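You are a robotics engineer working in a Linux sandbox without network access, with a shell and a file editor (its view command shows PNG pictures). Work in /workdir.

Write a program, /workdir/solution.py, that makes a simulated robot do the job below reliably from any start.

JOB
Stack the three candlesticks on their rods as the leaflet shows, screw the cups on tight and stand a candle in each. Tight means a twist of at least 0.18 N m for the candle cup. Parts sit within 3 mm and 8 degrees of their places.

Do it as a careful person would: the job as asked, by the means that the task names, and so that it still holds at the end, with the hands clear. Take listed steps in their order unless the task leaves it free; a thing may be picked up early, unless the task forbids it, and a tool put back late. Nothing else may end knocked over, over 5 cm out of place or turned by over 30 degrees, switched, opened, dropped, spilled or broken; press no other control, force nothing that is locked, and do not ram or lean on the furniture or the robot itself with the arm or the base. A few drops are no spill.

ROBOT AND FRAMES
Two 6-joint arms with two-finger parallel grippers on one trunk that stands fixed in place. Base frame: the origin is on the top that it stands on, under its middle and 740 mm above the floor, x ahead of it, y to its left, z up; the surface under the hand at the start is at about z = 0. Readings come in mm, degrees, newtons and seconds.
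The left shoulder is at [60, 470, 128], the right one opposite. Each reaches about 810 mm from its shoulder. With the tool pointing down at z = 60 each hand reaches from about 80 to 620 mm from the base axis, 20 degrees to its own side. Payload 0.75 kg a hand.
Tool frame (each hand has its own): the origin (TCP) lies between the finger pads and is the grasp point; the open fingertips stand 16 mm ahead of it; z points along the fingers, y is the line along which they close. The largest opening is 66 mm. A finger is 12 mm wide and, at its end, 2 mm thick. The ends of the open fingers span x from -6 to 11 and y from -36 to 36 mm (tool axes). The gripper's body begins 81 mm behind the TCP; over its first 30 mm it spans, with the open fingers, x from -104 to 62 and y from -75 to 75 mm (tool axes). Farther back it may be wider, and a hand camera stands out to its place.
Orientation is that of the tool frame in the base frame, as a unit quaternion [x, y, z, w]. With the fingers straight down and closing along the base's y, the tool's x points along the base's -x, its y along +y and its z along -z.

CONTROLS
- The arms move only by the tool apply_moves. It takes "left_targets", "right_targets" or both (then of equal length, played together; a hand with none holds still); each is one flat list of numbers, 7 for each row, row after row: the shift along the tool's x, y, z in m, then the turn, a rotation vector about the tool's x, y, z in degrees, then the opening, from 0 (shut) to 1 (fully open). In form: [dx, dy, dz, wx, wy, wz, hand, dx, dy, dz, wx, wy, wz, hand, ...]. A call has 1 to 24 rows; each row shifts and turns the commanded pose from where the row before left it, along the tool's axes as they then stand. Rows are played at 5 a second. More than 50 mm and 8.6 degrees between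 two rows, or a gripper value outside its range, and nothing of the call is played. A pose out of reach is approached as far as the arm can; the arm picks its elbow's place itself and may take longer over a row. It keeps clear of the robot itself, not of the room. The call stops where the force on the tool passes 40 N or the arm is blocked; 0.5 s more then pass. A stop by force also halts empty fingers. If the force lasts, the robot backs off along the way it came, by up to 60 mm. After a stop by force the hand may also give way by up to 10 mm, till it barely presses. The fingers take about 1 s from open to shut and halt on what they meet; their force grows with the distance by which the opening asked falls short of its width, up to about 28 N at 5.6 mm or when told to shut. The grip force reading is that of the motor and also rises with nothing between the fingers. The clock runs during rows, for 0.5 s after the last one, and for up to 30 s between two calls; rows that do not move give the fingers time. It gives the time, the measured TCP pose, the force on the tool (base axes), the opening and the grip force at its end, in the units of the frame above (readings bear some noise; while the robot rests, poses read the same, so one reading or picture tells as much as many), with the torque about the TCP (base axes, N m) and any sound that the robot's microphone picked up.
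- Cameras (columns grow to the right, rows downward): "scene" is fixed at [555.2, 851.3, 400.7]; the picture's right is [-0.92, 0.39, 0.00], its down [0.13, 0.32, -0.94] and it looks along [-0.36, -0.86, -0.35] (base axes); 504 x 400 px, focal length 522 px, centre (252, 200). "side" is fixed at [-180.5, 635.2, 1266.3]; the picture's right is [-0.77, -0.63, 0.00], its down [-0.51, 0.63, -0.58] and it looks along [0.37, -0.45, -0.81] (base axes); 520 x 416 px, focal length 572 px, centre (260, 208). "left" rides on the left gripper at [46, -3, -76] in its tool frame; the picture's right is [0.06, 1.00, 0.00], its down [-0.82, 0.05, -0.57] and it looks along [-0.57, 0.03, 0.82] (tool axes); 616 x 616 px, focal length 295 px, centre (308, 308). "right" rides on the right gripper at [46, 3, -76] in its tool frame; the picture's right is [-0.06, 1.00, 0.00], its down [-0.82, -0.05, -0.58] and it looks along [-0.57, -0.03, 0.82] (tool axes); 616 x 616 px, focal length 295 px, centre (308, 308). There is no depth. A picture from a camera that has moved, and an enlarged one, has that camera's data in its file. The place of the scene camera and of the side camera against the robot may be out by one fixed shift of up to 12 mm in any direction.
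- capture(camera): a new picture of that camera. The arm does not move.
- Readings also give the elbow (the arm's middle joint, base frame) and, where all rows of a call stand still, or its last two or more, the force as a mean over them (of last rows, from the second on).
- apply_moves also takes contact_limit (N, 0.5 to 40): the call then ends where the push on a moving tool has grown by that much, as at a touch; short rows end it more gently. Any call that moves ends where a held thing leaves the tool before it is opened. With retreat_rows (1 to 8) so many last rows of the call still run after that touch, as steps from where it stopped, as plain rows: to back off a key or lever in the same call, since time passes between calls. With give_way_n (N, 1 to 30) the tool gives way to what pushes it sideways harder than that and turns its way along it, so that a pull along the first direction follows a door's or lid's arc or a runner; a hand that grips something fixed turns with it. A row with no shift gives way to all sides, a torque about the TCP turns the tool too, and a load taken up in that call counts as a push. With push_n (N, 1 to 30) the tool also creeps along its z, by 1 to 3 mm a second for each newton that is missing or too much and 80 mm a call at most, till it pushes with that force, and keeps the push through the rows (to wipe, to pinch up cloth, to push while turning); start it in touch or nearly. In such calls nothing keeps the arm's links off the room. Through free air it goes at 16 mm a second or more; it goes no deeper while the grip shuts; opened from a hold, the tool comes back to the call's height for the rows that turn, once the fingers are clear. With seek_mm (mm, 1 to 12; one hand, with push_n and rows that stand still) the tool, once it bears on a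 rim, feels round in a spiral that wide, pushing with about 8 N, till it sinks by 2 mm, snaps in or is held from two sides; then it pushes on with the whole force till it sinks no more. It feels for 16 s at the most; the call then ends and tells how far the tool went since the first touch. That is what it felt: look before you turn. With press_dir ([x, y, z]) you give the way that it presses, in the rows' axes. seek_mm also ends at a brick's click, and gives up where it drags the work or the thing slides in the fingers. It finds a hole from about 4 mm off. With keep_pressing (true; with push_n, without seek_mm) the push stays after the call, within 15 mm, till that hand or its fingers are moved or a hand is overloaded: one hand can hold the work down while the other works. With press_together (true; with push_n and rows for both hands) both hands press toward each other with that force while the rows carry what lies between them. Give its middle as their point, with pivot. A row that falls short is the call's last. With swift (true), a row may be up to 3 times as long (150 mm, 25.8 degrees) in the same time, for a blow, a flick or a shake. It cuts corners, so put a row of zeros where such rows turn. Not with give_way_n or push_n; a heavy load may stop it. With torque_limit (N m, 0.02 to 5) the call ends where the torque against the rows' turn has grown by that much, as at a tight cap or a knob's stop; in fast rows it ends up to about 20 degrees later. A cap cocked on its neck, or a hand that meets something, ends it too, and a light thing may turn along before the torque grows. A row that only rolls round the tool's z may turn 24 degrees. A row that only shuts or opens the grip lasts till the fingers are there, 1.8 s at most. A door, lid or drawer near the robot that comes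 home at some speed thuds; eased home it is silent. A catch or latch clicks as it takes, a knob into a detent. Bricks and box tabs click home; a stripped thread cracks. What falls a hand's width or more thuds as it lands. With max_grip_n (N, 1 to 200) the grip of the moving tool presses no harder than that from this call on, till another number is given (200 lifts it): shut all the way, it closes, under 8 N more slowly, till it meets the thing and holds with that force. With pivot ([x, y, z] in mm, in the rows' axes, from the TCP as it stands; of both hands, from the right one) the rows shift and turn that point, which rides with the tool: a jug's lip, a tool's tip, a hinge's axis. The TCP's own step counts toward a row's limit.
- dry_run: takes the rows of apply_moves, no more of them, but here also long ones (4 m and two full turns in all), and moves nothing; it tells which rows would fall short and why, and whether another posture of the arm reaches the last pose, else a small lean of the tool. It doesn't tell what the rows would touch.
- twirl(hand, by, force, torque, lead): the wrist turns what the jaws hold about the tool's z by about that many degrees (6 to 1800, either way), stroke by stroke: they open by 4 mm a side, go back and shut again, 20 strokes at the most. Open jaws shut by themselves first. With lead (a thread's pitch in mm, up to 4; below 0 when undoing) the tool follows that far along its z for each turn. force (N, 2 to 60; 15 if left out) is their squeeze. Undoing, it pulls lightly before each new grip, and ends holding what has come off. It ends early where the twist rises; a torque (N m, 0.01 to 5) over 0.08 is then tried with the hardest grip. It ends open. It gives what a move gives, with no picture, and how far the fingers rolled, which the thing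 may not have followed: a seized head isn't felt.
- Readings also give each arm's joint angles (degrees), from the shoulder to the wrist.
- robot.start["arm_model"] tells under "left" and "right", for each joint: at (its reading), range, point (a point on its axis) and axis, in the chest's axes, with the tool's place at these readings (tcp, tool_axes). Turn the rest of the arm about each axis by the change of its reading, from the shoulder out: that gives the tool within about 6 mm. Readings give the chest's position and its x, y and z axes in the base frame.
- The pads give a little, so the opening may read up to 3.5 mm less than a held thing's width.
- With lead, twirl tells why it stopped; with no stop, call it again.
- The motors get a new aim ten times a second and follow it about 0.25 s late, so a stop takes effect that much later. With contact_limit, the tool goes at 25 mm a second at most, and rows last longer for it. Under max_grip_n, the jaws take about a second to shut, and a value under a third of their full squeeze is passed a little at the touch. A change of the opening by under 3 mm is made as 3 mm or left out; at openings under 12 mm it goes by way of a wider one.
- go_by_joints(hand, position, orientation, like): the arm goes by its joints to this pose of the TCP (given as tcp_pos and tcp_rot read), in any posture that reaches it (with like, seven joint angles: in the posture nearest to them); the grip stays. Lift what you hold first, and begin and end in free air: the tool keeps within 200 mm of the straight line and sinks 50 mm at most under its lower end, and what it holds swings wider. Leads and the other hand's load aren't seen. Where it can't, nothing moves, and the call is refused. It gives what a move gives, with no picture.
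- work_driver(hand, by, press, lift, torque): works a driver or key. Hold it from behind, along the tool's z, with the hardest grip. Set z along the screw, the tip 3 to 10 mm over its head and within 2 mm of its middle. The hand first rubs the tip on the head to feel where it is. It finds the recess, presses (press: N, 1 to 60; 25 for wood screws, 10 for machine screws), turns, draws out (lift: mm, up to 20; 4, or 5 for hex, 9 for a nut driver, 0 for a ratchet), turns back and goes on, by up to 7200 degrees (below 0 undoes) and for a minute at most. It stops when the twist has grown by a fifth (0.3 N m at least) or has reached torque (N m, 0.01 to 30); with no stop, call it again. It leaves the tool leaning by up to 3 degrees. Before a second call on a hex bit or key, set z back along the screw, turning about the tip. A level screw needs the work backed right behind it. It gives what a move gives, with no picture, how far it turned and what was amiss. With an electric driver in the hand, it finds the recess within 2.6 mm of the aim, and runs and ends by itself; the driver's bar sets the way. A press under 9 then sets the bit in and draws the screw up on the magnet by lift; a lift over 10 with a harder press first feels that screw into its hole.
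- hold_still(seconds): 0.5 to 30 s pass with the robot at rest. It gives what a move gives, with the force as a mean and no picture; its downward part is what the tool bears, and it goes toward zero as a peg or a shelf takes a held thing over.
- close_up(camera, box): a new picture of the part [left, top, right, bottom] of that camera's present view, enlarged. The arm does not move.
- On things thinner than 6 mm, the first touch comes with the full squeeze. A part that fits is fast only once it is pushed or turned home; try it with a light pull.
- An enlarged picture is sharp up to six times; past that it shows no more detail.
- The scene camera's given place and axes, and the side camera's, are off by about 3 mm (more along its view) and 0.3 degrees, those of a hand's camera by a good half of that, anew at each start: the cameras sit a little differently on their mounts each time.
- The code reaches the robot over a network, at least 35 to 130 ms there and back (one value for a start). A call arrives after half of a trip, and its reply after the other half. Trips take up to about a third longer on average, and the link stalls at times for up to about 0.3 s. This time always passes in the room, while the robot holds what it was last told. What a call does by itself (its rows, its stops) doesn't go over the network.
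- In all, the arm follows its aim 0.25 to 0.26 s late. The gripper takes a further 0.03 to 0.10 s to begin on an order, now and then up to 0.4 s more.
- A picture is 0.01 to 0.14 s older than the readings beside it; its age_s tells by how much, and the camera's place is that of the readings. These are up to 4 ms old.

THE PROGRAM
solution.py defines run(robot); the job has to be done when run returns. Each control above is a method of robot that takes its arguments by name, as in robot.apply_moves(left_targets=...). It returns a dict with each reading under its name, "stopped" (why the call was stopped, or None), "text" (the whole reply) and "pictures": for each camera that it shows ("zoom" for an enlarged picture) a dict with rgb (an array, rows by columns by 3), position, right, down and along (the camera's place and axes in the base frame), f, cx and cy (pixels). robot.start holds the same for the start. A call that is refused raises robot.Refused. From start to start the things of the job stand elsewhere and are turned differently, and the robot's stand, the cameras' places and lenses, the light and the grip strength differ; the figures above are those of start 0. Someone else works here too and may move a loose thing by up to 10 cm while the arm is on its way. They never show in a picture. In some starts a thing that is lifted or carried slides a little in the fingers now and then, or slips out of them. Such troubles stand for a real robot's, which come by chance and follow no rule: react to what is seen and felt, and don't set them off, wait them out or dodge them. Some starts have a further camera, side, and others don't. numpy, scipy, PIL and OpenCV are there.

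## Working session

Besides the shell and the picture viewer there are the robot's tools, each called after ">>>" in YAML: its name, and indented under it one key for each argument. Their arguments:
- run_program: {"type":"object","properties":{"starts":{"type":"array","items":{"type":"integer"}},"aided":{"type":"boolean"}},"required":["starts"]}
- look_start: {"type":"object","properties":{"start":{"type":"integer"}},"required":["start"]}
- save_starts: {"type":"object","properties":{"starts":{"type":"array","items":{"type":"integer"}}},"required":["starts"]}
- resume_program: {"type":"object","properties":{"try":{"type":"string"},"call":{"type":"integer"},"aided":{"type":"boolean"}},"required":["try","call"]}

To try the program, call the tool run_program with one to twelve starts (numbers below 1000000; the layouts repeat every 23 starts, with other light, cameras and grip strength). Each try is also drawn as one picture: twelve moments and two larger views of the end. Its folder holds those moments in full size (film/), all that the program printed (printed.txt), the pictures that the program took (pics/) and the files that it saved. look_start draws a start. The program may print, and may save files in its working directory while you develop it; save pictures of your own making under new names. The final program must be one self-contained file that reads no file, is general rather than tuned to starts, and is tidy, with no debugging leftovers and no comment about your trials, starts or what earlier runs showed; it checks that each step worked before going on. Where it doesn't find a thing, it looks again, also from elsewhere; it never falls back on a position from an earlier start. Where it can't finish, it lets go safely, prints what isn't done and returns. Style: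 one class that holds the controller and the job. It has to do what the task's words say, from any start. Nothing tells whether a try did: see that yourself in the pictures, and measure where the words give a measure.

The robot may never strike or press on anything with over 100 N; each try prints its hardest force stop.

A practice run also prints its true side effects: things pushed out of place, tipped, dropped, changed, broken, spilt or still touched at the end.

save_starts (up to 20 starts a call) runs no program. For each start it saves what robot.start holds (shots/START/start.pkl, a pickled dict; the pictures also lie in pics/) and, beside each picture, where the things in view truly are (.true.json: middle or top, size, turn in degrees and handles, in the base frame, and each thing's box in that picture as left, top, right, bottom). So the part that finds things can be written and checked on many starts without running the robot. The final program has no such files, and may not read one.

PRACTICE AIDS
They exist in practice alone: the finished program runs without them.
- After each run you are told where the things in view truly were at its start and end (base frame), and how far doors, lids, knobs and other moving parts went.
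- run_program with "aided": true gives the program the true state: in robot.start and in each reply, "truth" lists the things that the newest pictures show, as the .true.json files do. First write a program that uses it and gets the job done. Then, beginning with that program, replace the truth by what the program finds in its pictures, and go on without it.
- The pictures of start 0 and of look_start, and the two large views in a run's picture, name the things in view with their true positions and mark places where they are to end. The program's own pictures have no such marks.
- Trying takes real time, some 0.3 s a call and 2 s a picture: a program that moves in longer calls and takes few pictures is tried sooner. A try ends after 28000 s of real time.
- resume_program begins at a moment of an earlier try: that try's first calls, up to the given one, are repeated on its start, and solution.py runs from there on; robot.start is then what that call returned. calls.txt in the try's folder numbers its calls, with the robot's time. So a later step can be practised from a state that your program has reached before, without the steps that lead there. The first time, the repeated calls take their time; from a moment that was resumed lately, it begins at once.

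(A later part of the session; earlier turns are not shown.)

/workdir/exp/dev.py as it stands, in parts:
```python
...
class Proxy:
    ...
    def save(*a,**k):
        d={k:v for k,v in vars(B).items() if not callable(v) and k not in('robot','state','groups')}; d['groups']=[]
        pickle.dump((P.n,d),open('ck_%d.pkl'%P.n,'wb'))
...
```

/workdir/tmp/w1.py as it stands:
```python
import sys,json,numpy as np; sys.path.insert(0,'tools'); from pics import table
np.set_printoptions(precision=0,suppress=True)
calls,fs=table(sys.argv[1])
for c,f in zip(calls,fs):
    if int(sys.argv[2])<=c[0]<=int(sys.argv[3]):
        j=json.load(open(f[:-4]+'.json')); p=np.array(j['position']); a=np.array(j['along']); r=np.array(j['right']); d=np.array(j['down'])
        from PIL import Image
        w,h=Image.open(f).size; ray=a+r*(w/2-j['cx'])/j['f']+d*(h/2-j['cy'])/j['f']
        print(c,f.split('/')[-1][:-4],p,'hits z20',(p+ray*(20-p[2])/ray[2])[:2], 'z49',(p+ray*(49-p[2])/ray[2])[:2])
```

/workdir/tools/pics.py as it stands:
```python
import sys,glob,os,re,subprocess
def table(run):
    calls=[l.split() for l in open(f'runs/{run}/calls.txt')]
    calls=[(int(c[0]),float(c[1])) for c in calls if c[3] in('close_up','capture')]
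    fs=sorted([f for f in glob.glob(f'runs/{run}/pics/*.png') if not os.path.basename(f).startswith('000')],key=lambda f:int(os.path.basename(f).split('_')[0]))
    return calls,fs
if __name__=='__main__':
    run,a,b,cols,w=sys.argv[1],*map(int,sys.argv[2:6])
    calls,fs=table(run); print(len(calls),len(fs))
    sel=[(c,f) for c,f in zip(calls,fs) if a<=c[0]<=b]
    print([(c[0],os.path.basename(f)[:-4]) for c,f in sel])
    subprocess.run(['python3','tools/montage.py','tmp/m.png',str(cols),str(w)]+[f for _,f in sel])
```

View /workdir/tmp/m327a.png

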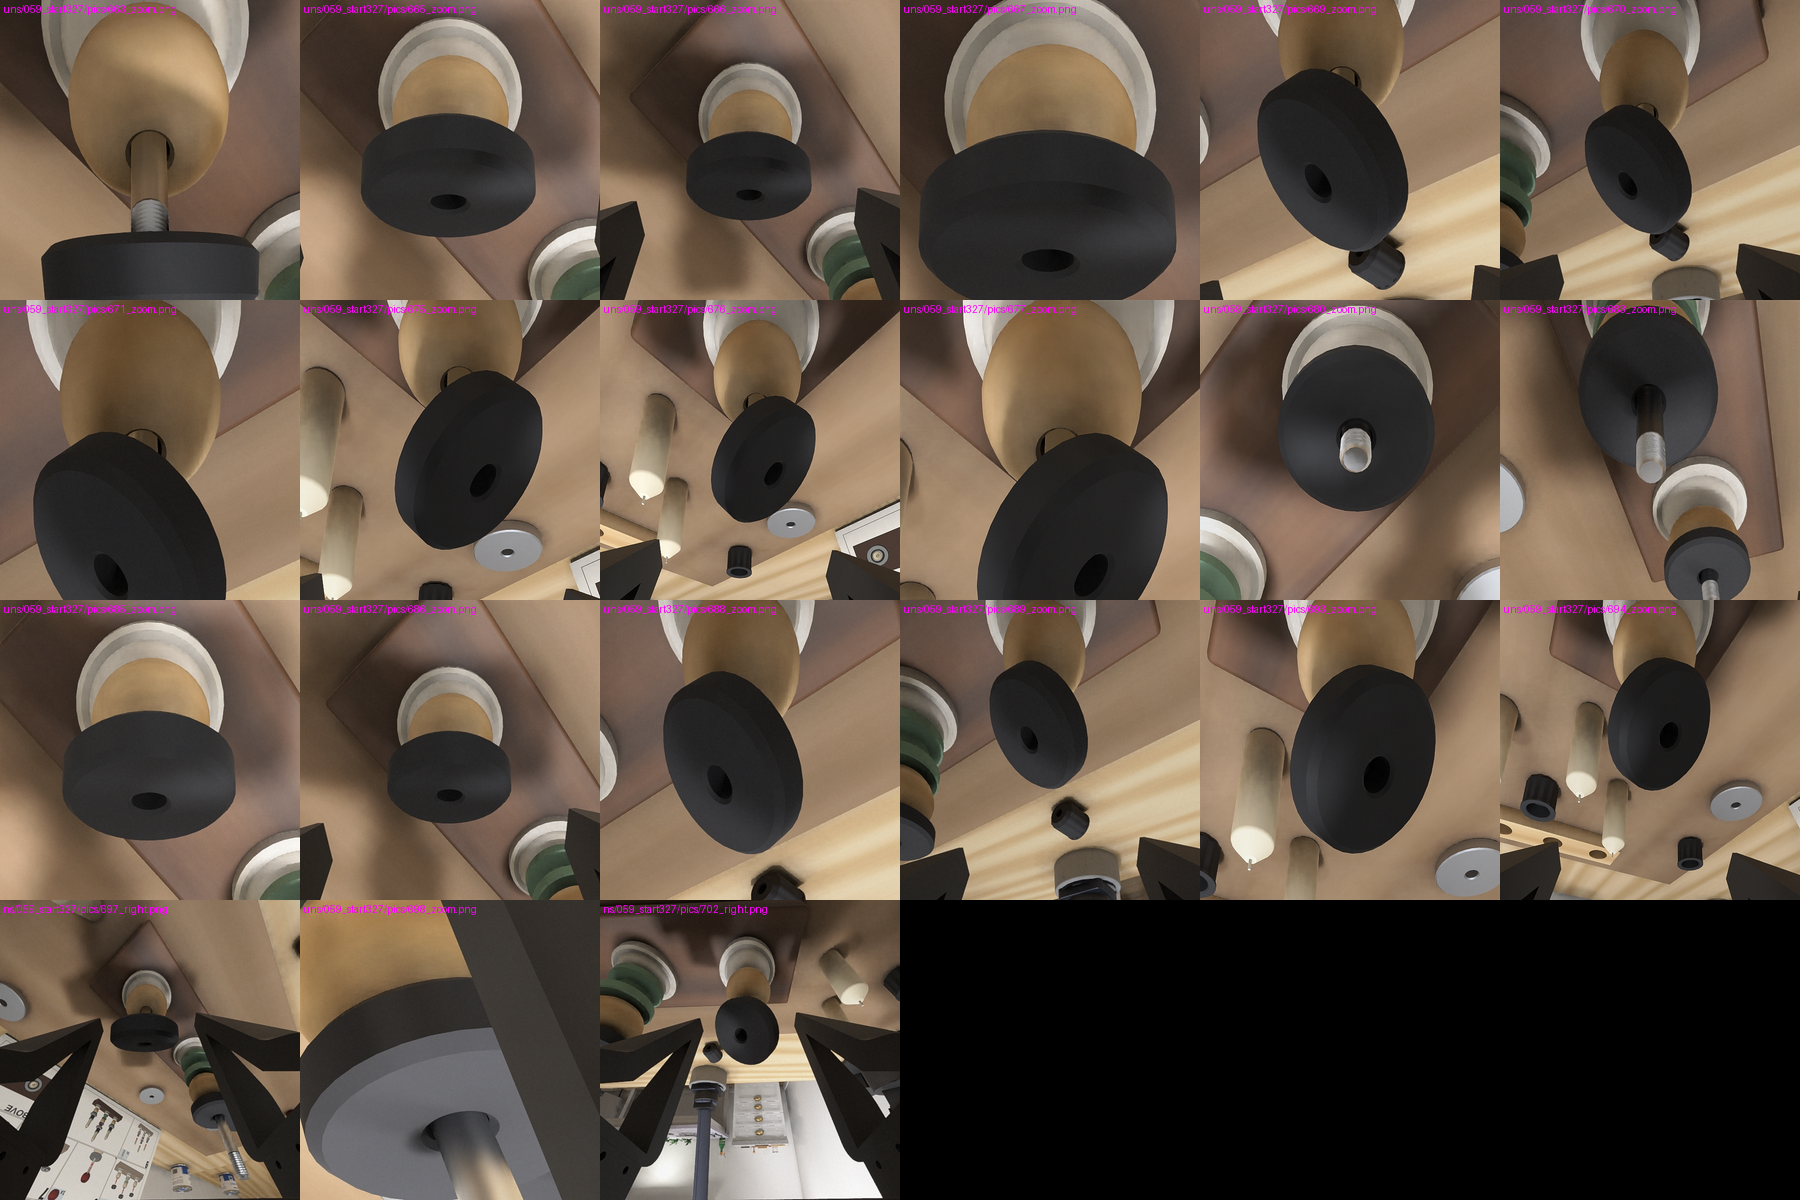

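View /workdir/tmp/m327b.png

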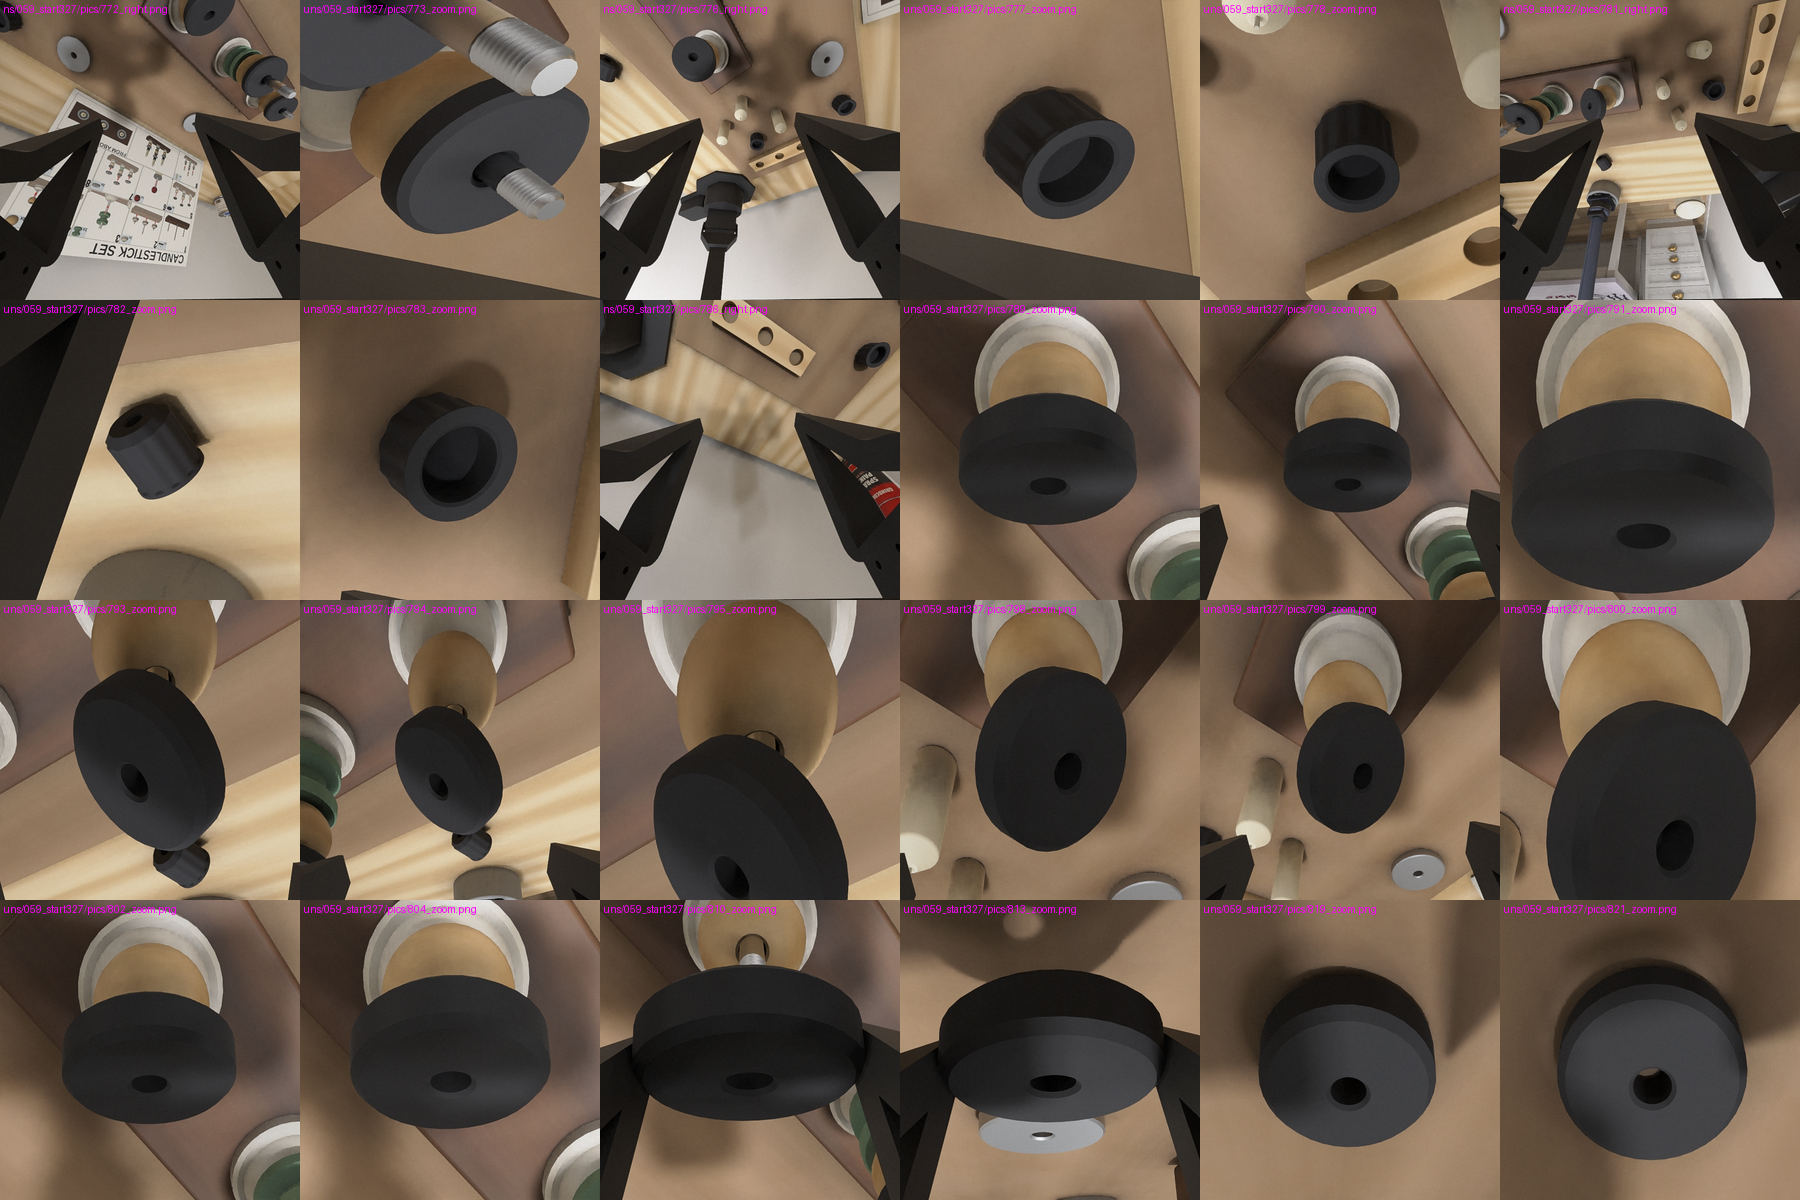

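View /workdir/tmp/m321.png

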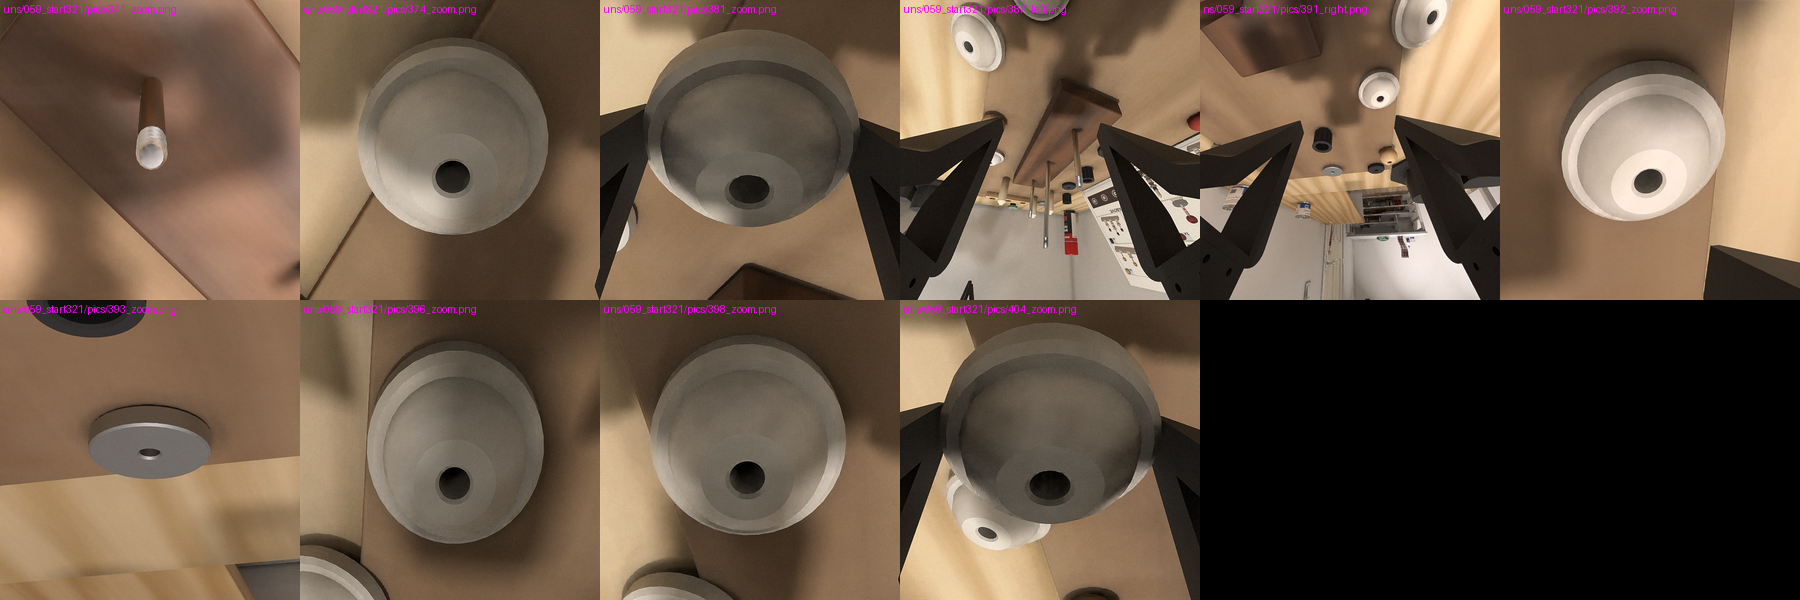

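```bash
cd /workdir; sed -n 585,616p runs/059_start327/calls.txt | tr '\n' ';'; python3 tools/pics.py 059_start327 585 614 4 450; python3 tmp/w1.py 059_start327 585 614; grep -n "def inspect" -A48 src/30_vision.py src/55_find.py | cut -d- -f3- | head -80; grep -n "def lowest_release" -A14 src/*.py | cut -d- -f3-
```

```text
585 715.3 s apply_moves;586 715.4 s close_up;587 717.0 s apply_moves;588 718.3 s apply_moves;589 719.7 s apply_moves;590 721.1 s apply_moves;591 722.8 s apply_moves;592 722.9 s close_up;593 727.4 s apply_moves;594 727.4 s close_up;595 727.5 s close_up;596 729.1 s apply_moves;597 730.5 s apply_moves;598 731.9 s apply_moves;599 733.2 s apply_moves;600 734.6 s apply_moves;601 736.0 s apply_moves;602 737.5 s apply_moves;603 738.9 s apply_moves;604 740.4 s apply_moves;605 741.8 s apply_moves;606 743.2 s apply_moves;607 744.5 s apply_moves;608 745.3 s apply_moves;609 745.4 s close_up;610 747.2 s apply_moves;611 749.0 s apply_moves;612 749.0 s close_up;613 751.3 s apply_moves;614 751.3 s close_up;615 751.4 s close_up;616 751.5 s close_up;463 463
[(586, '636_zoom'), (592, '642_zoom'), (594, '644_zoom'), (595, '645_zoom'), (609, '660_zoom'), (612, '663_zoom'), (614, '665_zoom')]
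(586, 715.4) 636_zoom [221. 107. 123.] hits z20 [213. 177.] z49 [215. 157.]
(592, 722.9) 642_zoom [220. 105. 118.] hits z20 [208. 235.] z49 [211. 196.]
(594, 727.4) 644_zoom [ 275. -169.  205.] hits z20 [436.  19.] z49 [411. -10.]
(595, 727.5) 645_zoom [ 275. -169.  205.] hits z20 [364. -68.] z49 [350. -84.]
(609, 745.4) 660_zoom [ 262. -184.  160.] hits z20 [390. -33.] z49 [364. -65.]
(612, 749.0) 663_zoom [ 261. -184.  208.] hits z20 [343. -91.] z49 [ 331. -105.]
(614, 751.3) 665_zoom [ 282. -159.  261.] hits z20 [ 331. -111.] z49 [ 325. -117.]
src/30_vision.py:217:    def inspect(self, hand, kind, guess, axes, reach, least=0.19, colour=0.0, **options):
        """Takes an enlarged picture of a part and fits its pose; None if it is not there."""
        view = self.enlarge(hand, guess, np.linalg.norm(SECTION[kind], axis=1).max() + reach)
        fit = view and self.locate(view, kind, guess, axes, reach, **options)
        return fit if fit and fit.score > least and fit.colour >= colour else None

    def colour_match(self, view, kind, centre, axis):
        """How well the colours within an outline suit the kind of part, from 0 to 1."""
        mask = np.zeros(view.rgb.shape[:2], np.uint8)
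        pixels = self.outline(view, kind, centre, axis, 4.0)[1]
        cv2.fillConvexPoly(mask, cv2.convexHull(np.clip(pixels, -999, 1999).astype(np.int32)), 1)
        if kind not in COLOUR or not mask.any():
            return 1.0
        return float(self.likeness(self.tint(view)[mask > 0], kind).mean())

    # ---- Finding parts in a wide picture -------------------------------------------------

    def patches(self, view, likeness, radius, height):
        """Places where a patch of about that radius stands out in a likeness map."""
        plan, covered = self.flatten(view, likeness, height)
        plan = plan * covered
        inner, outer = (round(radius * k / PLAN_CELL) | 1 for k in (1.5, 3.6))
        contrast = cv2.blur(plan, (inner, inner)) - cv2.blur(plan, (outer, outer))
        contrast = cv2.GaussianBlur(contrast, (0, 0), 1.5)
        peaks = (contrast > 0.17) & (contrast == cv2.dilate(contrast, np.ones((outer, outer))))
        return [np.append(cell, height) for cell in self.cells[peaks & covered]]

    def round_shapes(self, view, height):
        """Places where the edges show a ball of a large bead's size."""
        edges, found = self.soft_edges(view), []
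        covered = self.flatten(view, view.rgb[..., 0], height)[1]
        near = cv2.dilate(np.uint8(covered), np.ones((21, 21)))[::24, ::24] > 0
        for cell in self.cells[::24, ::24][near]:
            centre = np.append(cell, height)
            depth = max(self.depth(view, centre), 60)
            outline = self.outline(view, "ball", centre, view.eye - centre, 3.0)
            score, shift = self.sweep(edges, *outline[1:], min(int(36 * view.f / depth), 60))
            ray = self.ray(view, self.project(view, centre) + shift)
            point = view.eye + ray * (height - view.eye[2]) / min(ray[2], -0.1)
            if score > 0.11 and all(np.linalg.norm(point - other) > 10 for other in found):
                found.append(point)
        return found

    @staticmethod
    def postures(kind):
        """The axes about which a loose part of this kind can rest."""
        if kind == "candle":
            return np.vstack([cone(UP, 30, 8), ring(45)])
        if kind in BEADS:
src/50_plan.py:204:    def lowest_release(load, rod):
        """The height of a load's centre at which the rod's tip nears the palm."""
        return rod.tip[2] - (PALM - 7 + load.centre[2]) / max(-load.axis[2], 0.5)

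    def fitting_costs(self, kind, rod):
        """The cost of putting a part on a rod, for each hand and tilt that can."""
        tilts = {"cup": (0,), "candle": (0, 10, 20, 30, 40)}.get(kind, (0, 10, 20, 30))
        options = {(hand, tilt): self.fitting_ways(hand, self.hold(kind, tilt), rod)
                   for hand in SIDE for tilt in tilts}
        return {(hand, tilt): ways[0].cost + ((tilt - 17) / 14) ** 2
                for (hand, tilt), ways in options.items() if ways}

    def picking_costs(self, part):
        return self.costs(part.kind, part.centre, part.axis, HOVER, self.obstacles(part))
```

View /workdir/tmp/m.png

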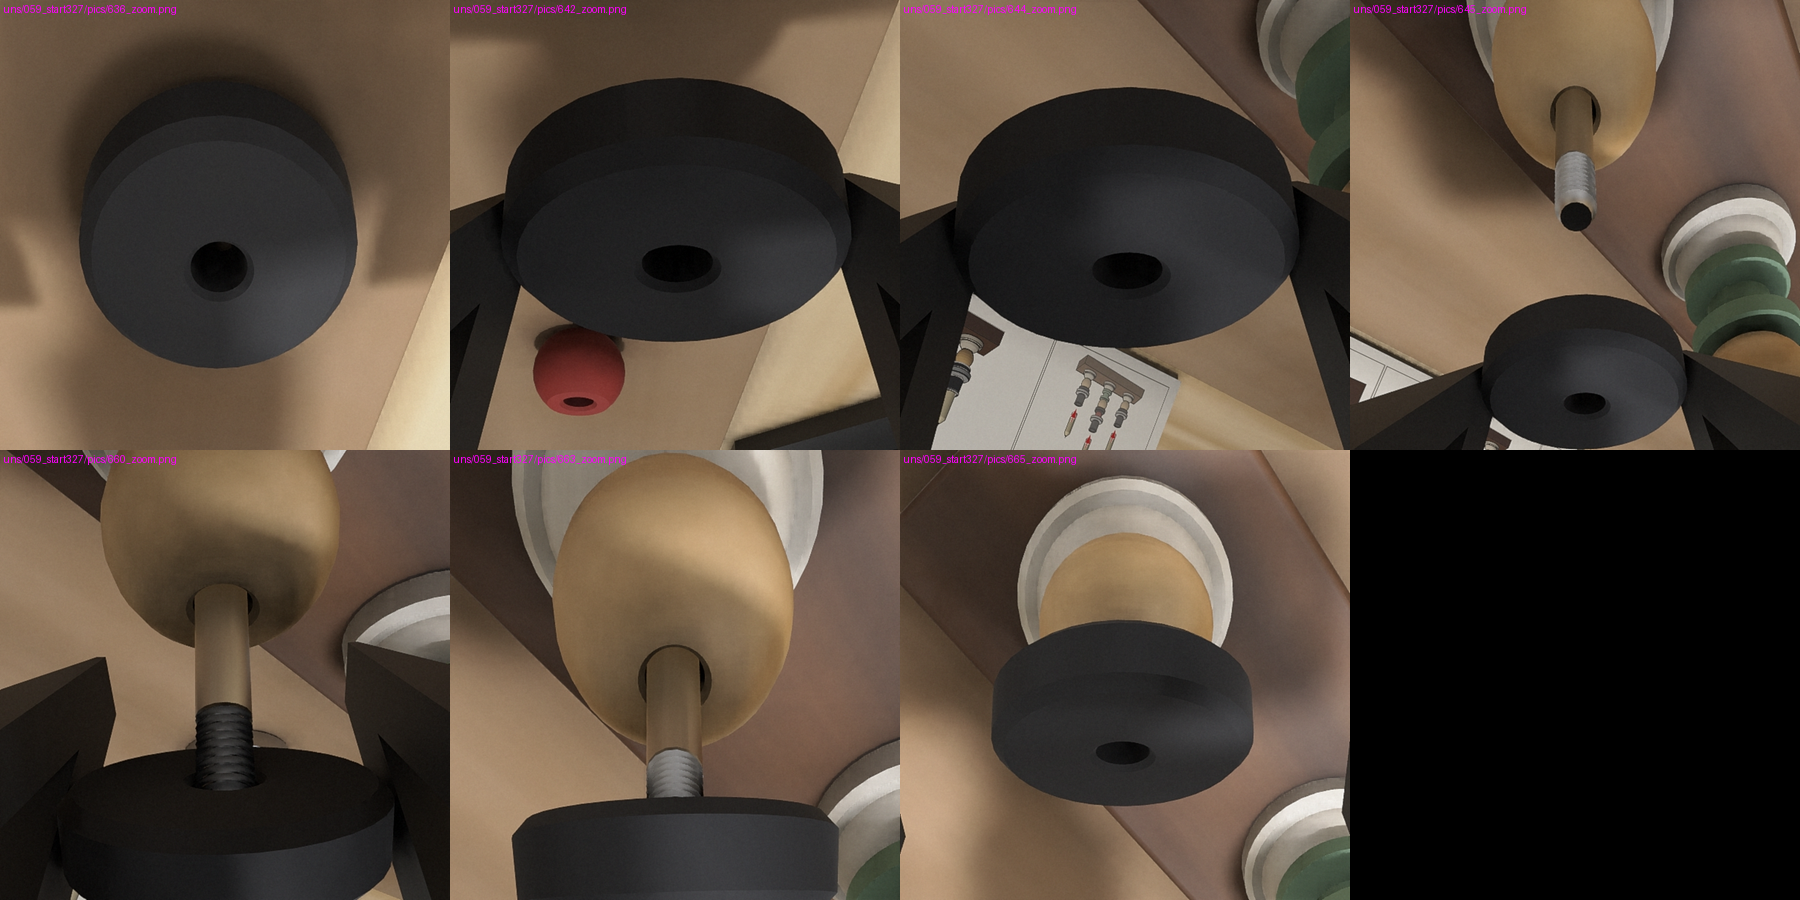

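```bash
cd /workdir; cmp solution.py tmp/final_ctx12a.py && echo same
```

```text
same
```

>>> run_program:
  starts: [330,331,332,333,334,335,336,337,338,339]

```text
start 330: the program ran to its end; ended at 1654 s after 1168 calls; force stops 0; side effects: none; picture: runs/060_start330/film.png
truly, at the start (base frame, mm): candlestick plank middle [315.0, -65.0, 97.0], turned -90.0 degrees; bell foot middle [426.0, -274.0, 21.0], turned -77.0 degrees; large bead middle [290.0, -552.0, 18.0], turned -173.0 degrees; turned disc middle [273.0, -383.0, 15.0], turned 38.0 degrees; drip plate middle [200.0, -43.0, 14.0], turned -15.0 degrees; dinner candle middle [116.0, -337.0, 11.0], turned 90.0 degrees; bell foot middle [156.0, 320.0, 18.0], turned -140.0 degrees; turned spool middle [197.0, -494.0, 26.0], turned -48.0 degrees; large bead middle [412.0, 215.0, 25.0], turned 136.0 degrees; turned disc middle [451.0, 98.0, 15.0], turned 107.0 degrees; small bead middle [383.0, 324.0, 20.0], turned -8.0 degrees; drip plate middle [469.0, 365.0, 14.0], turned 53.0 degrees; dinner candle middle [242.0, -192.0, 52.0], turned -158.0 degrees; bell foot middle [157.0, 198.0, 18.0], turned 160.0 degrees; large bead middle [260.0, 125.0, 25.0], turned -176.0 degrees; turned disc middle [321.0, 307.0, 15.0], turned 166.0 degrees
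truly, at the end (base frame, mm): candlestick plank middle [314.0, -65.0, 97.0], turned -90.0 degrees; bell foot middle [314.0, -165.0, 53.0], turned -71.0 degrees; large bead middle [314.0, -165.0, 81.0], turned 83.0 degrees; turned disc middle [314.0, -165.0, 103.0], turned 172.0 degrees; drip plate middle [315.0, -165.0, 114.0], turned -14.0 degrees; dinner candle middle [314.0, -65.0, 235.0], turned 61.0 degrees; bell foot middle [315.0, 34.0, 53.0], turned 3.0 degrees; turned spool middle [315.0, -65.0, 82.0], turned 152.0 degrees; large bead middle [315.0, 35.0, 81.0], turned 135.0 degrees; turned disc middle [315.0, -65.0, 137.0], turned 113.0 degrees; small bead middle [314.0, -65.0, 153.0], turned -152.0 degrees; drip plate middle [315.0, 35.0, 114.0], turned 12.0 degrees; dinner candle middle [314.0, -165.0, 180.0], turned -136.0 degrees; bell foot middle [314.0, -64.0, 53.0], turned -72.0 degrees; large bead middle [314.0, -65.0, 115.0], turned -176.0 degrees; turned disc middle [315.0, 35.0, 103.0], turned 91.0 degrees

start 331: the program ran to its end; ended at 1643 s after 1073 calls; force stops 0; side effects: none; picture: runs/060_start331/film.png
truly, at the start (base frame, mm): candlestick plank middle [315.0, -65.0, 97.0], turned -90.0 degrees; bell foot middle [439.0, -67.0, 21.0], turned 43.0 degrees; large bead middle [213.0, -185.0, 25.0], turned -99.0 degrees; turned disc middle [165.0, -93.0, 13.0], turned -145.0 degrees; drip plate middle [358.0, -525.0, 11.0], turned 144.0 degrees; dinner candle middle [395.0, -138.0, 52.0], turned 99.0 degrees; bell foot middle [446.0, 245.0, 21.0], turned 39.0 degrees; turned spool middle [227.0, -329.0, 26.0], turned 179.0 degrees; large bead middle [348.0, 197.0, 25.0], turned -87.0 degrees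; turned disc middle [486.0, 160.0, 15.0], turned -131.0 degrees; small bead middle [366.0, 124.0, 20.0], turned 125.0 degrees; drip plate middle [493.0, 56.0, 14.0], turned 85.0 degrees; dinner candle middle [199.0, -466.0, 52.0], turned -86.0 degrees; bell foot middle [256.0, 226.0, 21.0], turned -62.0 degrees; large bead middle [153.0, -10.0, 16.0], turned 125.0 degrees; turned disc middle [399.0, 339.0, 15.0], turned -4.0 degrees
truly, at the end (base frame, mm): candlestick plank middle [319.0, -62.0, 97.0], turned -90.0 degrees; bell foot middle [318.0, -162.0, 53.0], turned 161.0 degrees; large bead middle [319.0, -62.0, 115.0], turned -100.0 degrees; turned disc middle [319.0, -162.0, 103.0], turned 122.0 degrees; drip plate middle [318.0, -162.0, 114.0], turned -94.0 degrees; dinner candle middle [318.0, -162.0, 180.0], turned -19.0 degrees; bell foot middle [319.0, 38.0, 53.0], turned 40.0 degrees; turned spool middle [319.0, -62.0, 82.0], turned -172.0 degrees; large bead middle [319.0, 37.0, 81.0], turned -66.0 degrees; turned disc middle [318.0, -63.0, 137.0], turned -170.0 degrees; small bead middle [319.0, -63.0, 153.0], turned 152.0 degrees; drip plate middle [319.0, 37.0, 114.0], turned 15.0 degrees; dinner candle middle [319.0, -62.0, 235.0], turned 102.0 degrees; bell foot middle [318.0, -62.0, 53.0], turned -77.0 degrees; large bead middle [319.0, -162.0, 81.0], turned -27.0 degrees; turned disc middle [319.0, 37.0, 103.0], turned -52.0 degrees

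start 332: the program ran to its end; ended at 1541 s after 999 calls; force stops 0; side effects: none; picture: runs/060_start332/film.png
truly, at the start (base frame, mm): candlestick plank middle [298.0, -101.0, 97.0], turned -88.0 degrees; bell foot middle [203.0, -130.0, 21.0], turned 19.0 degrees; large bead middle [422.0, -483.0, 25.0], turned -76.0 degrees; turned disc middle [499.0, -369.0, 15.0], turned -163.0 degrees; drip plate middle [414.0, -356.0, 14.0], turned 51.0 degrees; dinner candle middle [275.0, -429.0, 52.0], turned -39.0 degrees; bell foot middle [174.0, 105.0, 21.0], turned 79.0 degrees; turned spool middle [167.0, -343.0, 26.0], turned -56.0 degrees; large bead middle [410.0, 25.0, 25.0], turned -38.0 degrees; turned disc middle [379.0, 368.0, 11.0], turned 37.0 degrees; small bead middle [450.0, 304.0, 20.0], turned 112.0 degrees; drip plate middle [340.0, 274.0, 14.0], turned 150.0 degrees; dinner candle middle [494.0, -275.0, 52.0], turned -146.0 degrees; bell foot middle [161.0, 17.0, 21.0], turned 63.0 degrees; large bead middle [196.0, -60.0, 25.0], turned -88.0 degrees; turned disc middle [160.0, 288.0, 15.0], turned -178.0 degrees
truly, at the end (base frame, mm): candlestick plank middle [297.0, -103.0, 97.0], turned -87.0 degrees; bell foot middle [302.0, -202.0, 53.0], turned 26.0 degrees; large bead middle [298.0, -103.0, 115.0], turned -19.0 degrees; turned disc middle [302.0, -203.0, 103.0], turned -141.0 degrees; drip plate middle [302.0, -202.0, 114.0], turned 88.0 degrees; dinner candle middle [297.0, -103.0, 235.0], turned -54.0 degrees; bell foot middle [293.0, -3.0, 53.0], turned 148.0 degrees; turned spool middle [298.0, -103.0, 82.0], turned -49.0 degrees; large bead middle [293.0, -3.0, 81.0], turned 15.0 degrees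; turned disc middle [297.0, -103.0, 137.0], turned -140.0 degrees; small bead middle [298.0, -103.0, 153.0], turned 89.0 degrees; drip plate middle [293.0, -3.0, 114.0], turned 127.0 degrees; dinner candle middle [302.0, -203.0, 180.0], turned -108.0 degrees; bell foot middle [297.0, -102.0, 53.0], turned -6.0 degrees; large bead middle [302.0, -202.0, 81.0], turned -97.0 degrees; turned disc middle [293.0, -3.0, 103.0], turned -116.0 degrees

start 333: the program ran to its end; ended at 1801 s after 1215 calls; force stops 0; side effects: none; picture: runs/060_start333/film.png
truly, at the start (base frame, mm): candlestick plank middle [238.0, -87.0, 97.0], turned -42.0 degrees; bell foot middle [286.0, -290.0, 21.0], turned 80.0 degrees; large bead middle [492.0, -375.0, 25.0], turned -69.0 degrees; turned disc middle [196.0, -373.0, 15.0], turned 95.0 degrees; drip plate middle [432.0, -226.0, 14.0], turned 71.0 degrees; dinner candle middle [437.0, -457.0, 52.0], turned 36.0 degrees; bell foot middle [255.0, 98.0, 21.0], turned 109.0 degrees; turned spool middle [409.0, -358.0, 26.0], turned 177.0 degrees; large bead middle [493.0, 349.0, 25.0], turned -56.0 degrees; turned disc middle [161.0, 233.0, 12.0], turned -123.0 degrees; small bead middle [372.0, 354.0, 20.0], turned 124.0 degrees; drip plate middle [482.0, 210.0, 14.0], turned 82.0 degrees; dinner candle middle [158.0, -303.0, 43.0], turned -62.0 degrees; bell foot middle [155.0, 108.0, 18.0], turned -84.0 degrees; large bead middle [250.0, 370.0, 25.0], turned -79.0 degrees; turned disc middle [185.0, 361.0, 15.0], turned -112.0 degrees
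truly, at the end (base frame, mm): candlestick plank middle [264.0, -89.0, 97.0], turned -47.0 degrees; bell foot middle [333.0, -161.0, 53.0], turned 97.0 degrees; large bead middle [333.0, -162.0, 81.0], turned 68.0 degrees; turned disc middle [333.0, -161.0, 103.0], turned 4.0 degrees; drip plate middle [334.0, -162.0, 114.0], turned 76.0 degrees; dinner candle middle [333.0, -162.0, 180.0], turned 96.0 degrees; bell foot middle [265.0, -88.0, 53.0], turned 72.0 degrees; turned spool middle [265.0, -89.0, 82.0], turned -155.0 degrees; large bead middle [265.0, -88.0, 115.0], turned -57.0 degrees; turned disc middle [196.0, -16.0, 103.0], turned -82.0 degrees; small bead middle [264.0, -89.0, 153.0], turned 85.0 degrees; drip plate middle [196.0, -16.0, 114.0], turned -92.0 degrees; dinner candle middle [196.0, -17.0, 180.0], turned -32.0 degrees; bell foot middle [196.0, -16.0, 53.0], turned -57.0 degrees; large bead middle [196.0, -16.0, 81.0], turned 175.0 degrees; turned disc middle [264.0, -89.0, 137.0], turned 72.0 degrees
Setback: a cup was not seen where it had been.

start 334: the program ran to its end; ended at 1715 s after 1121 calls; force stops 0; side effects: none; picture: runs/060_start334/film.png
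truly, at the start (base frame, mm): candlestick plank middle [275.0, -34.0, 96.0], turned -1.0 degrees; bell foot middle [211.0, -513.0, 21.0], turned -58.0 degrees; large bead middle [505.0, -337.0, 25.0], turned 19.0 degrees; turned disc middle [175.0, -257.0, 15.0], turned 81.0 degrees; drip plate middle [184.0, -154.0, 14.0], turned 42.0 degrees; dinner candle middle [458.0, -433.0, 52.0], turned -137.0 degrees; bell foot middle [359.0, 137.0, 21.0], turned 37.0 degrees; turned spool middle [340.0, -383.0, 26.0], turned 44.0 degrees; large bead middle [227.0, 78.0, 25.0], turned -115.0 degrees; turned disc middle [466.0, 339.0, 15.0], turned 41.0 degrees; small bead middle [486.0, 40.0, 20.0], turned 170.0 degrees; drip plate middle [332.0, 397.0, 12.0], turned 21.0 degrees; dinner candle middle [248.0, -340.0, 52.0], turned -27.0 degrees; bell foot middle [235.0, 391.0, 20.0], turned -163.0 degrees; large bead middle [156.0, 360.0, 25.0], turned -144.0 degrees; turned disc middle [427.0, 230.0, 15.0], turned 151.0 degrees
truly, at the end (base frame, mm): candlestick plank middle [272.0, -39.0, 96.0], turned -4.0 degrees; bell foot middle [372.0, -46.0, 53.0], turned -98.0 degrees; large bead middle [372.0, -45.0, 81.0], turned -168.0 degrees; turned disc middle [372.0, -45.0, 103.0], turned 124.0 degrees; drip plate middle [372.0, -45.0, 114.0], turned 93.0 degrees; dinner candle middle [172.0, -33.0, 178.0], turned -31.0 degrees; bell foot middle [173.0, -32.0, 51.0], turned -71.0 degrees; turned spool middle [272.0, -39.0, 81.0], turned -137.0 degrees; large bead middle [272.0, -38.0, 114.0], turned -110.0 degrees; turned disc middle [173.0, -33.0, 101.0], turned -82.0 degrees; small bead middle [272.0, -39.0, 152.0], turned 129.0 degrees; drip plate middle [172.0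, -33.0, 112.0], turned -69.0 degrees; dinner candle middle [271.0, -39.0, 234.0], turned 25.0 degrees; bell foot middle [272.0, -39.0, 52.0], turned -6.0 degrees; large bead middle [173.0, -32.0, 79.0], turned -132.0 degrees; turned disc middle [272.0, -39.0, 136.0], turned 105.0 degrees
Setback: a cup was not seen where it had been.

start 335: the program ran to its end; ended at 1734 s after 1121 calls; force stops 0; side effects: none; picture: runs/060_start335/film.png
truly, at the start (base frame, mm): candlestick plank middle [315.0, -65.0, 97.0], turned -90.0 degrees; bell foot middle [207.0, -36.0, 21.0], turned -52.0 degrees; large bead middle [499.0, -335.0, 25.0], turned 49.0 degrees; turned disc middle [306.0, -365.0, 15.0], turned -157.0 degrees; drip plate middle [439.0, -464.0, 14.0], turned -14.0 degrees; dinner candle middle [278.0, -487.0, 52.0], turned 169.0 degrees; bell foot middle [487.0, 112.0, 21.0], turned 179.0 degrees; turned spool middle [215.0, -220.0, 26.0], turned -24.0 degrees; large bead middle [519.0, 254.0, 25.0], turned 52.0 degrees; turned disc middle [332.0, 221.0, 15.0], turned -98.0 degrees; small bead middle [243.0, 414.0, 13.0], turned 89.0 degrees; drip plate middle [188.0, 384.0, 14.0], turned -112.0 degrees; dinner candle middle [195.0, -569.0, 11.0], turned 0.0 degrees; bell foot middle [172.0, 94.0, 21.0], turned -89.0 degrees; large bead middle [411.0, -14.0, 25.0], turned 61.0 degrees; turned disc middle [238.0, 209.0, 15.0], turned 32.0 degrees
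truly, at the end (base frame, mm): candlestick plank middle [314.0, -65.0, 97.0], turned -91.0 degrees; bell foot middle [313.0, -165.0, 53.0], turned -45.0 degrees; large bead middle [315.0, -65.0, 115.0], turned 32.0 degrees; turned disc middle [313.0, -165.0, 103.0], turned -65.0 degrees; drip plate middle [313.0, -165.0, 114.0], turned 65.0 degrees; dinner candle middle [315.0, 35.0, 180.0], turned 137.0 degrees; bell foot middle [314.0, -65.0, 53.0], turned 124.0 degrees; turned spool middle [315.0, -65.0, 82.0], turned 94.0 degrees; large bead middle [316.0, 34.0, 81.0], turned 73.0 degrees; turned disc middle [316.0, 34.0, 103.0], turned -107.0 degrees; small bead middle [314.0, -65.0, 153.0], turned 75.0 degrees; drip plate middle [314.0, -65.0, 169.0], turned 65.0 degrees; dinner candle middle [314.0, -65.0, 235.0], turned -71.0 degrees; bell foot middle [315.0, 34.0, 53.0], turned -37.0 degrees; large bead middle [313.0, -165.0, 81.0], turned -28.0 degrees; turned disc middle [314.0, -65.0, 137.0], turned 14.0 degrees
Setback: a cup was not seen where it had been.

start 336: the program ran to its end; ended at 1746 s after 1151 calls; force stops 0; side effects: none; picture: runs/060_start336/film.png
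truly, at the start (base frame, mm): candlestick plank middle [315.0, -15.0, 97.0], turned -90.0 degrees; bell foot middle [321.0, -212.0, 21.0], turned -81.0 degrees; large bead middle [177.0, -35.0, 25.0], turned 31.0 degrees; turned disc middle [166.0, -311.0, 14.0], turned -75.0 degrees; drip plate middle [433.0, -74.0, 14.0], turned 117.0 degrees; dinner candle middle [469.0, -270.0, 52.0], turned 141.0 degrees; bell foot middle [223.0, 61.0, 21.0], turned 177.0 degrees; turned spool middle [465.0, -419.0, 26.0], turned -119.0 degrees; large bead middle [341.0, 422.0, 25.0], turned -142.0 degrees; turned disc middle [504.0, 268.0, 15.0], turned -31.0 degrees; small bead middle [221.0, 390.0, 20.0], turned -4.0 degrees; drip plate middle [321.0, 197.0, 14.0], turned 5.0 degrees; dinner candle middle [226.0, -520.0, 11.0], turned 0.0 degrees; bell foot middle [370.0, 331.0, 21.0], turned -93.0 degrees; large bead middle [252.0, 556.0, 16.0], turned 75.0 degrees; turned disc middle [155.0, 310.0, 11.0], turned -114.0 degrees
truly, at the end (base frame, mm): candlestick plank middle [309.0, -29.0, 97.0], turned -91.0 degrees; bell foot middle [308.0, -128.0, 53.0], turned -99.0 degrees; large bead middle [308.0, -129.0, 81.0], turned -26.0 degrees; turned disc middle [308.0, -128.0, 103.0], turned 135.0 degrees; drip plate middle [309.0, -128.0, 114.0], turned 78.0 degrees; dinner candle middle [310.0, 71.0, 180.0], turned 171.0 degrees; bell foot middle [310.0, -29.0, 53.0], turned 147.0 degrees; turned spool middle [309.0, -28.0, 82.0], turned -83.0 degrees; large bead middle [309.0, -29.0, 115.0], turned -162.0 degrees; turned disc middle [310.0, 71.0, 103.0], turned -52.0 degrees; small bead middle [309.0, -29.0, 153.0], turned -22.0 degrees; drip plate middle [310.0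, -29.0, 169.0], turned -27.0 degrees; dinner candle middle [309.0, -29.0, 235.0], turned -129.0 degrees; bell foot middle [311.0, 71.0, 53.0], turned -100.0 degrees; large bead middle [310.0, 71.0, 81.0], turned -42.0 degrees; turned disc middle [309.0, -29.0, 137.0], turned 34.0 degrees
Setback: a small bead was not seen where it had been.

start 337: the program ran to its end; ended at 1907 s after 1265 calls; force stops 0; side effects: none; picture: runs/060_start337/film.png
truly, at the start (base frame, mm): candlestick plank middle [318.0, 7.0, 97.0], turned -173.0 degrees; bell foot middle [483.0, -145.0, 21.0], turned 71.0 degrees; large bead middle [198.0, -385.0, 25.0], turned 1.0 degrees; turned disc middle [190.0, -242.0, 15.0], turned 80.0 degrees; drip plate middle [455.0, -379.0, 14.0], turned 160.0 degrees; dinner candle middle [493.0, -227.0, 52.0], turned 132.0 degrees; bell foot middle [324.0, 246.0, 21.0], turned -7.0 degrees; turned spool middle [270.0, -151.0, 26.0], turned -100.0 degrees; large bead middle [397.0, 416.0, 25.0], turned 125.0 degrees; turned disc middle [185.0, 132.0, 15.0], turned 31.0 degrees; small bead middle [184.0, 449.0, 11.0], turned 172.0 degrees; drip plate middle [496.0, 324.0, 14.0], turned -45.0 degrees; dinner candle middle [116.0, -150.0, 11.0], turned -89.0 degrees; bell foot middle [312.0, 399.0, 21.0], turned -168.0 degrees; large bead middle [491.0, 236.0, 25.0], turned 65.0 degrees; turned disc middle [160.0, 228.0, 12.0], turned -82.0 degrees
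truly, at the end (base frame, mm): candlestick plank middle [310.0, 32.0, 97.0], turned -162.0 degrees; bell foot middle [215.0, 1.0, 53.0], turned -158.0 degrees; large bead middle [215.0, 2.0, 81.0], turned 62.0 degrees; turned disc middle [215.0, 2.0, 103.0], turned 94.0 degrees; drip plate middle [215.0, 2.0, 114.0], turned -169.0 degrees; dinner candle middle [215.0, 1.0, 180.0], turned -145.0 degrees; bell foot middle [405.0, 62.0, 53.0], turned 54.0 degrees; turned spool middle [310.0, 32.0, 82.0], turned -58.0 degrees; large bead middle [405.0, 63.0, 81.0], turned 89.0 degrees; turned disc middle [310.0, 32.0, 137.0], turned 78.0 degrees; small bead middle [310.0, 32.0, 153.0], turned -38.0 degrees; drip plate middle [310.0, 32.0, 169.0], turned -67.0 degrees; dinner candle middle [405.0, 63.0, 180.0], turned 165.0 degrees; bell foot middle [309.0, 32.0, 53.0], turned 124.0 degrees; large bead middle [310.0, 32.0, 115.0], turned 79.0 degrees; turned disc middle [405.0, 62.0, 103.0], turned -46.0 degrees

start 338: the program ran to its end; ended at 1546 s after 1062 calls; force stops 0; side effects: none; picture: runs/060_start338/film.png
truly, at the start (base frame, mm): candlestick plank middle [315.0, -65.0, 97.0], turned -90.0 degrees; bell foot middle [489.0, -379.0, 21.0], turned -120.0 degrees; large bead middle [234.0, -308.0, 25.0], turned -141.0 degrees; turned disc middle [187.0, -104.0, 15.0], turned 128.0 degrees; drip plate middle [430.0, -269.0, 14.0], turned 81.0 degrees; dinner candle middle [172.0, -217.0, 52.0], turned -166.0 degrees; bell foot middle [408.0, -92.0, 21.0], turned 16.0 degrees; turned spool middle [224.0, -398.0, 26.0], turned -165.0 degrees; large bead middle [153.0, 208.0, 17.0], turned -76.0 degrees; turned disc middle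 [482.0, 228.0, 15.0], turned 178.0 degrees; small bead middle [395.0, 382.0, 20.0], turned -82.0 degrees; drip plate middle [231.0, 256.0, 14.0], turned 114.0 degrees; dinner candle middle [327.0, -292.0, 52.0], turned 101.0 degrees; bell foot middle [228.0, 402.0, 17.0], turned 44.0 degrees; large bead middle [203.0, 135.0, 25.0], turned -121.0 degrees; turned disc middle [465.0, 365.0, 15.0], turned -179.0 degrees
truly, at the end (base frame, mm): candlestick plank middle [316.0, -64.0, 97.0], turned -90.0 degrees; bell foot middle [316.0, -64.0, 53.0], turned -59.0 degrees; large bead middle [316.0, -64.0, 115.0], turned -149.0 degrees; turned disc middle [316.0, -164.0, 103.0], turned 53.0 degrees; drip plate middle [316.0, -164.0, 114.0], turned 12.0 degrees; dinner candle middle [316.0, -164.0, 180.0], turned 178.0 degrees; bell foot middle [317.0, -163.0, 53.0], turned 46.0 degrees; turned spool middle [316.0, -63.0, 82.0], turned -45.0 degrees; large bead middle [316.0, 36.0, 81.0], turned -7.0 degrees; turned disc middle [316.0, -63.0, 137.0], turned 162.0 degrees; small bead middle [316.0, -63.0, 153.0], turned -134.0 degrees; drip plate middle [316.0, -63.0, 169.0], turned 78.0 degrees; dinner candle middle [315.0, 36.0, 180.0], turned 109.0 degrees; bell foot middle [316.0, 37.0, 53.0], turned -149.0 degrees; large bead middle [317.0, -163.0, 81.0], turned -98.0 degrees; turned disc middle [315.0, 37.0, 103.0], turned 143.0 degrees
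Setback: a large bead was not seen where it had been.

start 339: the program ran to its end; ended at 1570 s after 1102 calls; force stops 0; side effects: none; picture: runs/060_start339/film.png
truly, at the start (base frame, mm): candlestick plank middle [315.0, -65.0, 97.0], turned -90.0 degrees; bell foot middle [156.0, -362.0, 18.0], turned -91.0 degrees; large bead middle [466.0, -111.0, 25.0], turned 163.0 degrees; turned disc middle [263.0, -396.0, 15.0], turned -179.0 degrees; drip plate middle [438.0, -250.0, 14.0], turned 171.0 degrees; dinner candle middle [435.0, -363.0, 52.0], turned 81.0 degrees; bell foot middle [191.0, -43.0, 21.0], turned -149.0 degrees; turned spool middle [420.0, -487.0, 26.0], turned 153.0 degrees; large bead middle [400.0, 182.0, 25.0], turned -25.0 degrees; turned disc middle [402.0, 109.0, 15.0], turned -95.0 degrees; small bead middle [245.0, 194.0, 20.0], turned -178.0 degrees; drip plate middle [162.0, 187.0, 12.0], turned 96.0 degrees; dinner candle middle [477.0, -437.0, 52.0], turned 75.0 degrees; bell foot middle [173.0, -179.0, 21.0], turned 158.0 degrees; large bead middle [228.0, 134.0, 25.0], turned 75.0 degrees; turned disc middle [527.0, 207.0, 13.0], turned 10.0 degrees
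truly, at the end (base frame, mm): candlestick plank middle [315.0, -64.0, 97.0], turned -90.0 degrees; bell foot middle [315.0, -164.0, 53.0], turned 130.0 degrees; large bead middle [314.0, -163.0, 81.0], turned 103.0 degrees; turned disc middle [314.0, -164.0, 103.0], turned -36.0 degrees; drip plate middle [314.0, -164.0, 114.0], turned -168.0 degrees; dinner candle middle [315.0, 36.0, 180.0], turned 110.0 degrees; bell foot middle [315.0, -64.0, 53.0], turned 172.0 degrees; turned spool middle [315.0, -64.0, 82.0], turned 81.0 degrees; large bead middle [315.0, -64.0, 115.0], turned 5.0 degrees; turned disc middle [315.0, -64.0, 137.0], turned -25.0 degrees; small bead middle [315.0, -64.0, 153.0], turned -73.0 degrees; drip plate middle [315.0, -64.0, 169.0], turned 177.0 degrees; dinner candle middle [314.0, -164.0, 180.0], turned 113.0 degrees; bell foot middle [316.0, 36.0, 53.0], turned 124.0 degrees; large bead middle [316.0, 36.0, 81.0], turned 100.0 degrees; turned disc middle [316.0, 36.0, 103.0], turned -66.0 degrees
Setback: there is no way to set a cup down.
```

```bash
cd /workdir; for s in 330 331 332 333 334 335 336 337 338 339; do echo == $s; cat runs/060_start$s/printed.txt; done; python3 - <<'E'
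from PIL import Image, ImageDraw
import glob
ims=[]
for s in range(330,340):
    f=sorted(glob.glob(f'runs/060_start{s}/film/*'))[-1]
    im=Image.open(f).convert('RGB').crop((170,40,490,340)).resize((480,450),Image.LANCZOS)
    ImageDraw.Draw(im).text((4,4),str(s),fill=(255,0,0)); ims.append(im)
M=Image.new('RGB',(480*4,450*3))
for i,im in enumerate(ims): M.paste(im,(i%4*480,i//4*450))
M.save('tmp/ends060.png')
E
```

```text
== 330
== 331
== 332
== 333
Setback: a cup was not seen where it had been.
== 334
Setback: a cup was not seen where it had been.
== 335
Setback: a cup was not seen where it had been.
== 336
Setback: a small bead was not seen where it had been.
== 337
== 338
Setback: a large bead was not seen where it had been.
== 339
Setback: there is no way to set a cup down.
```

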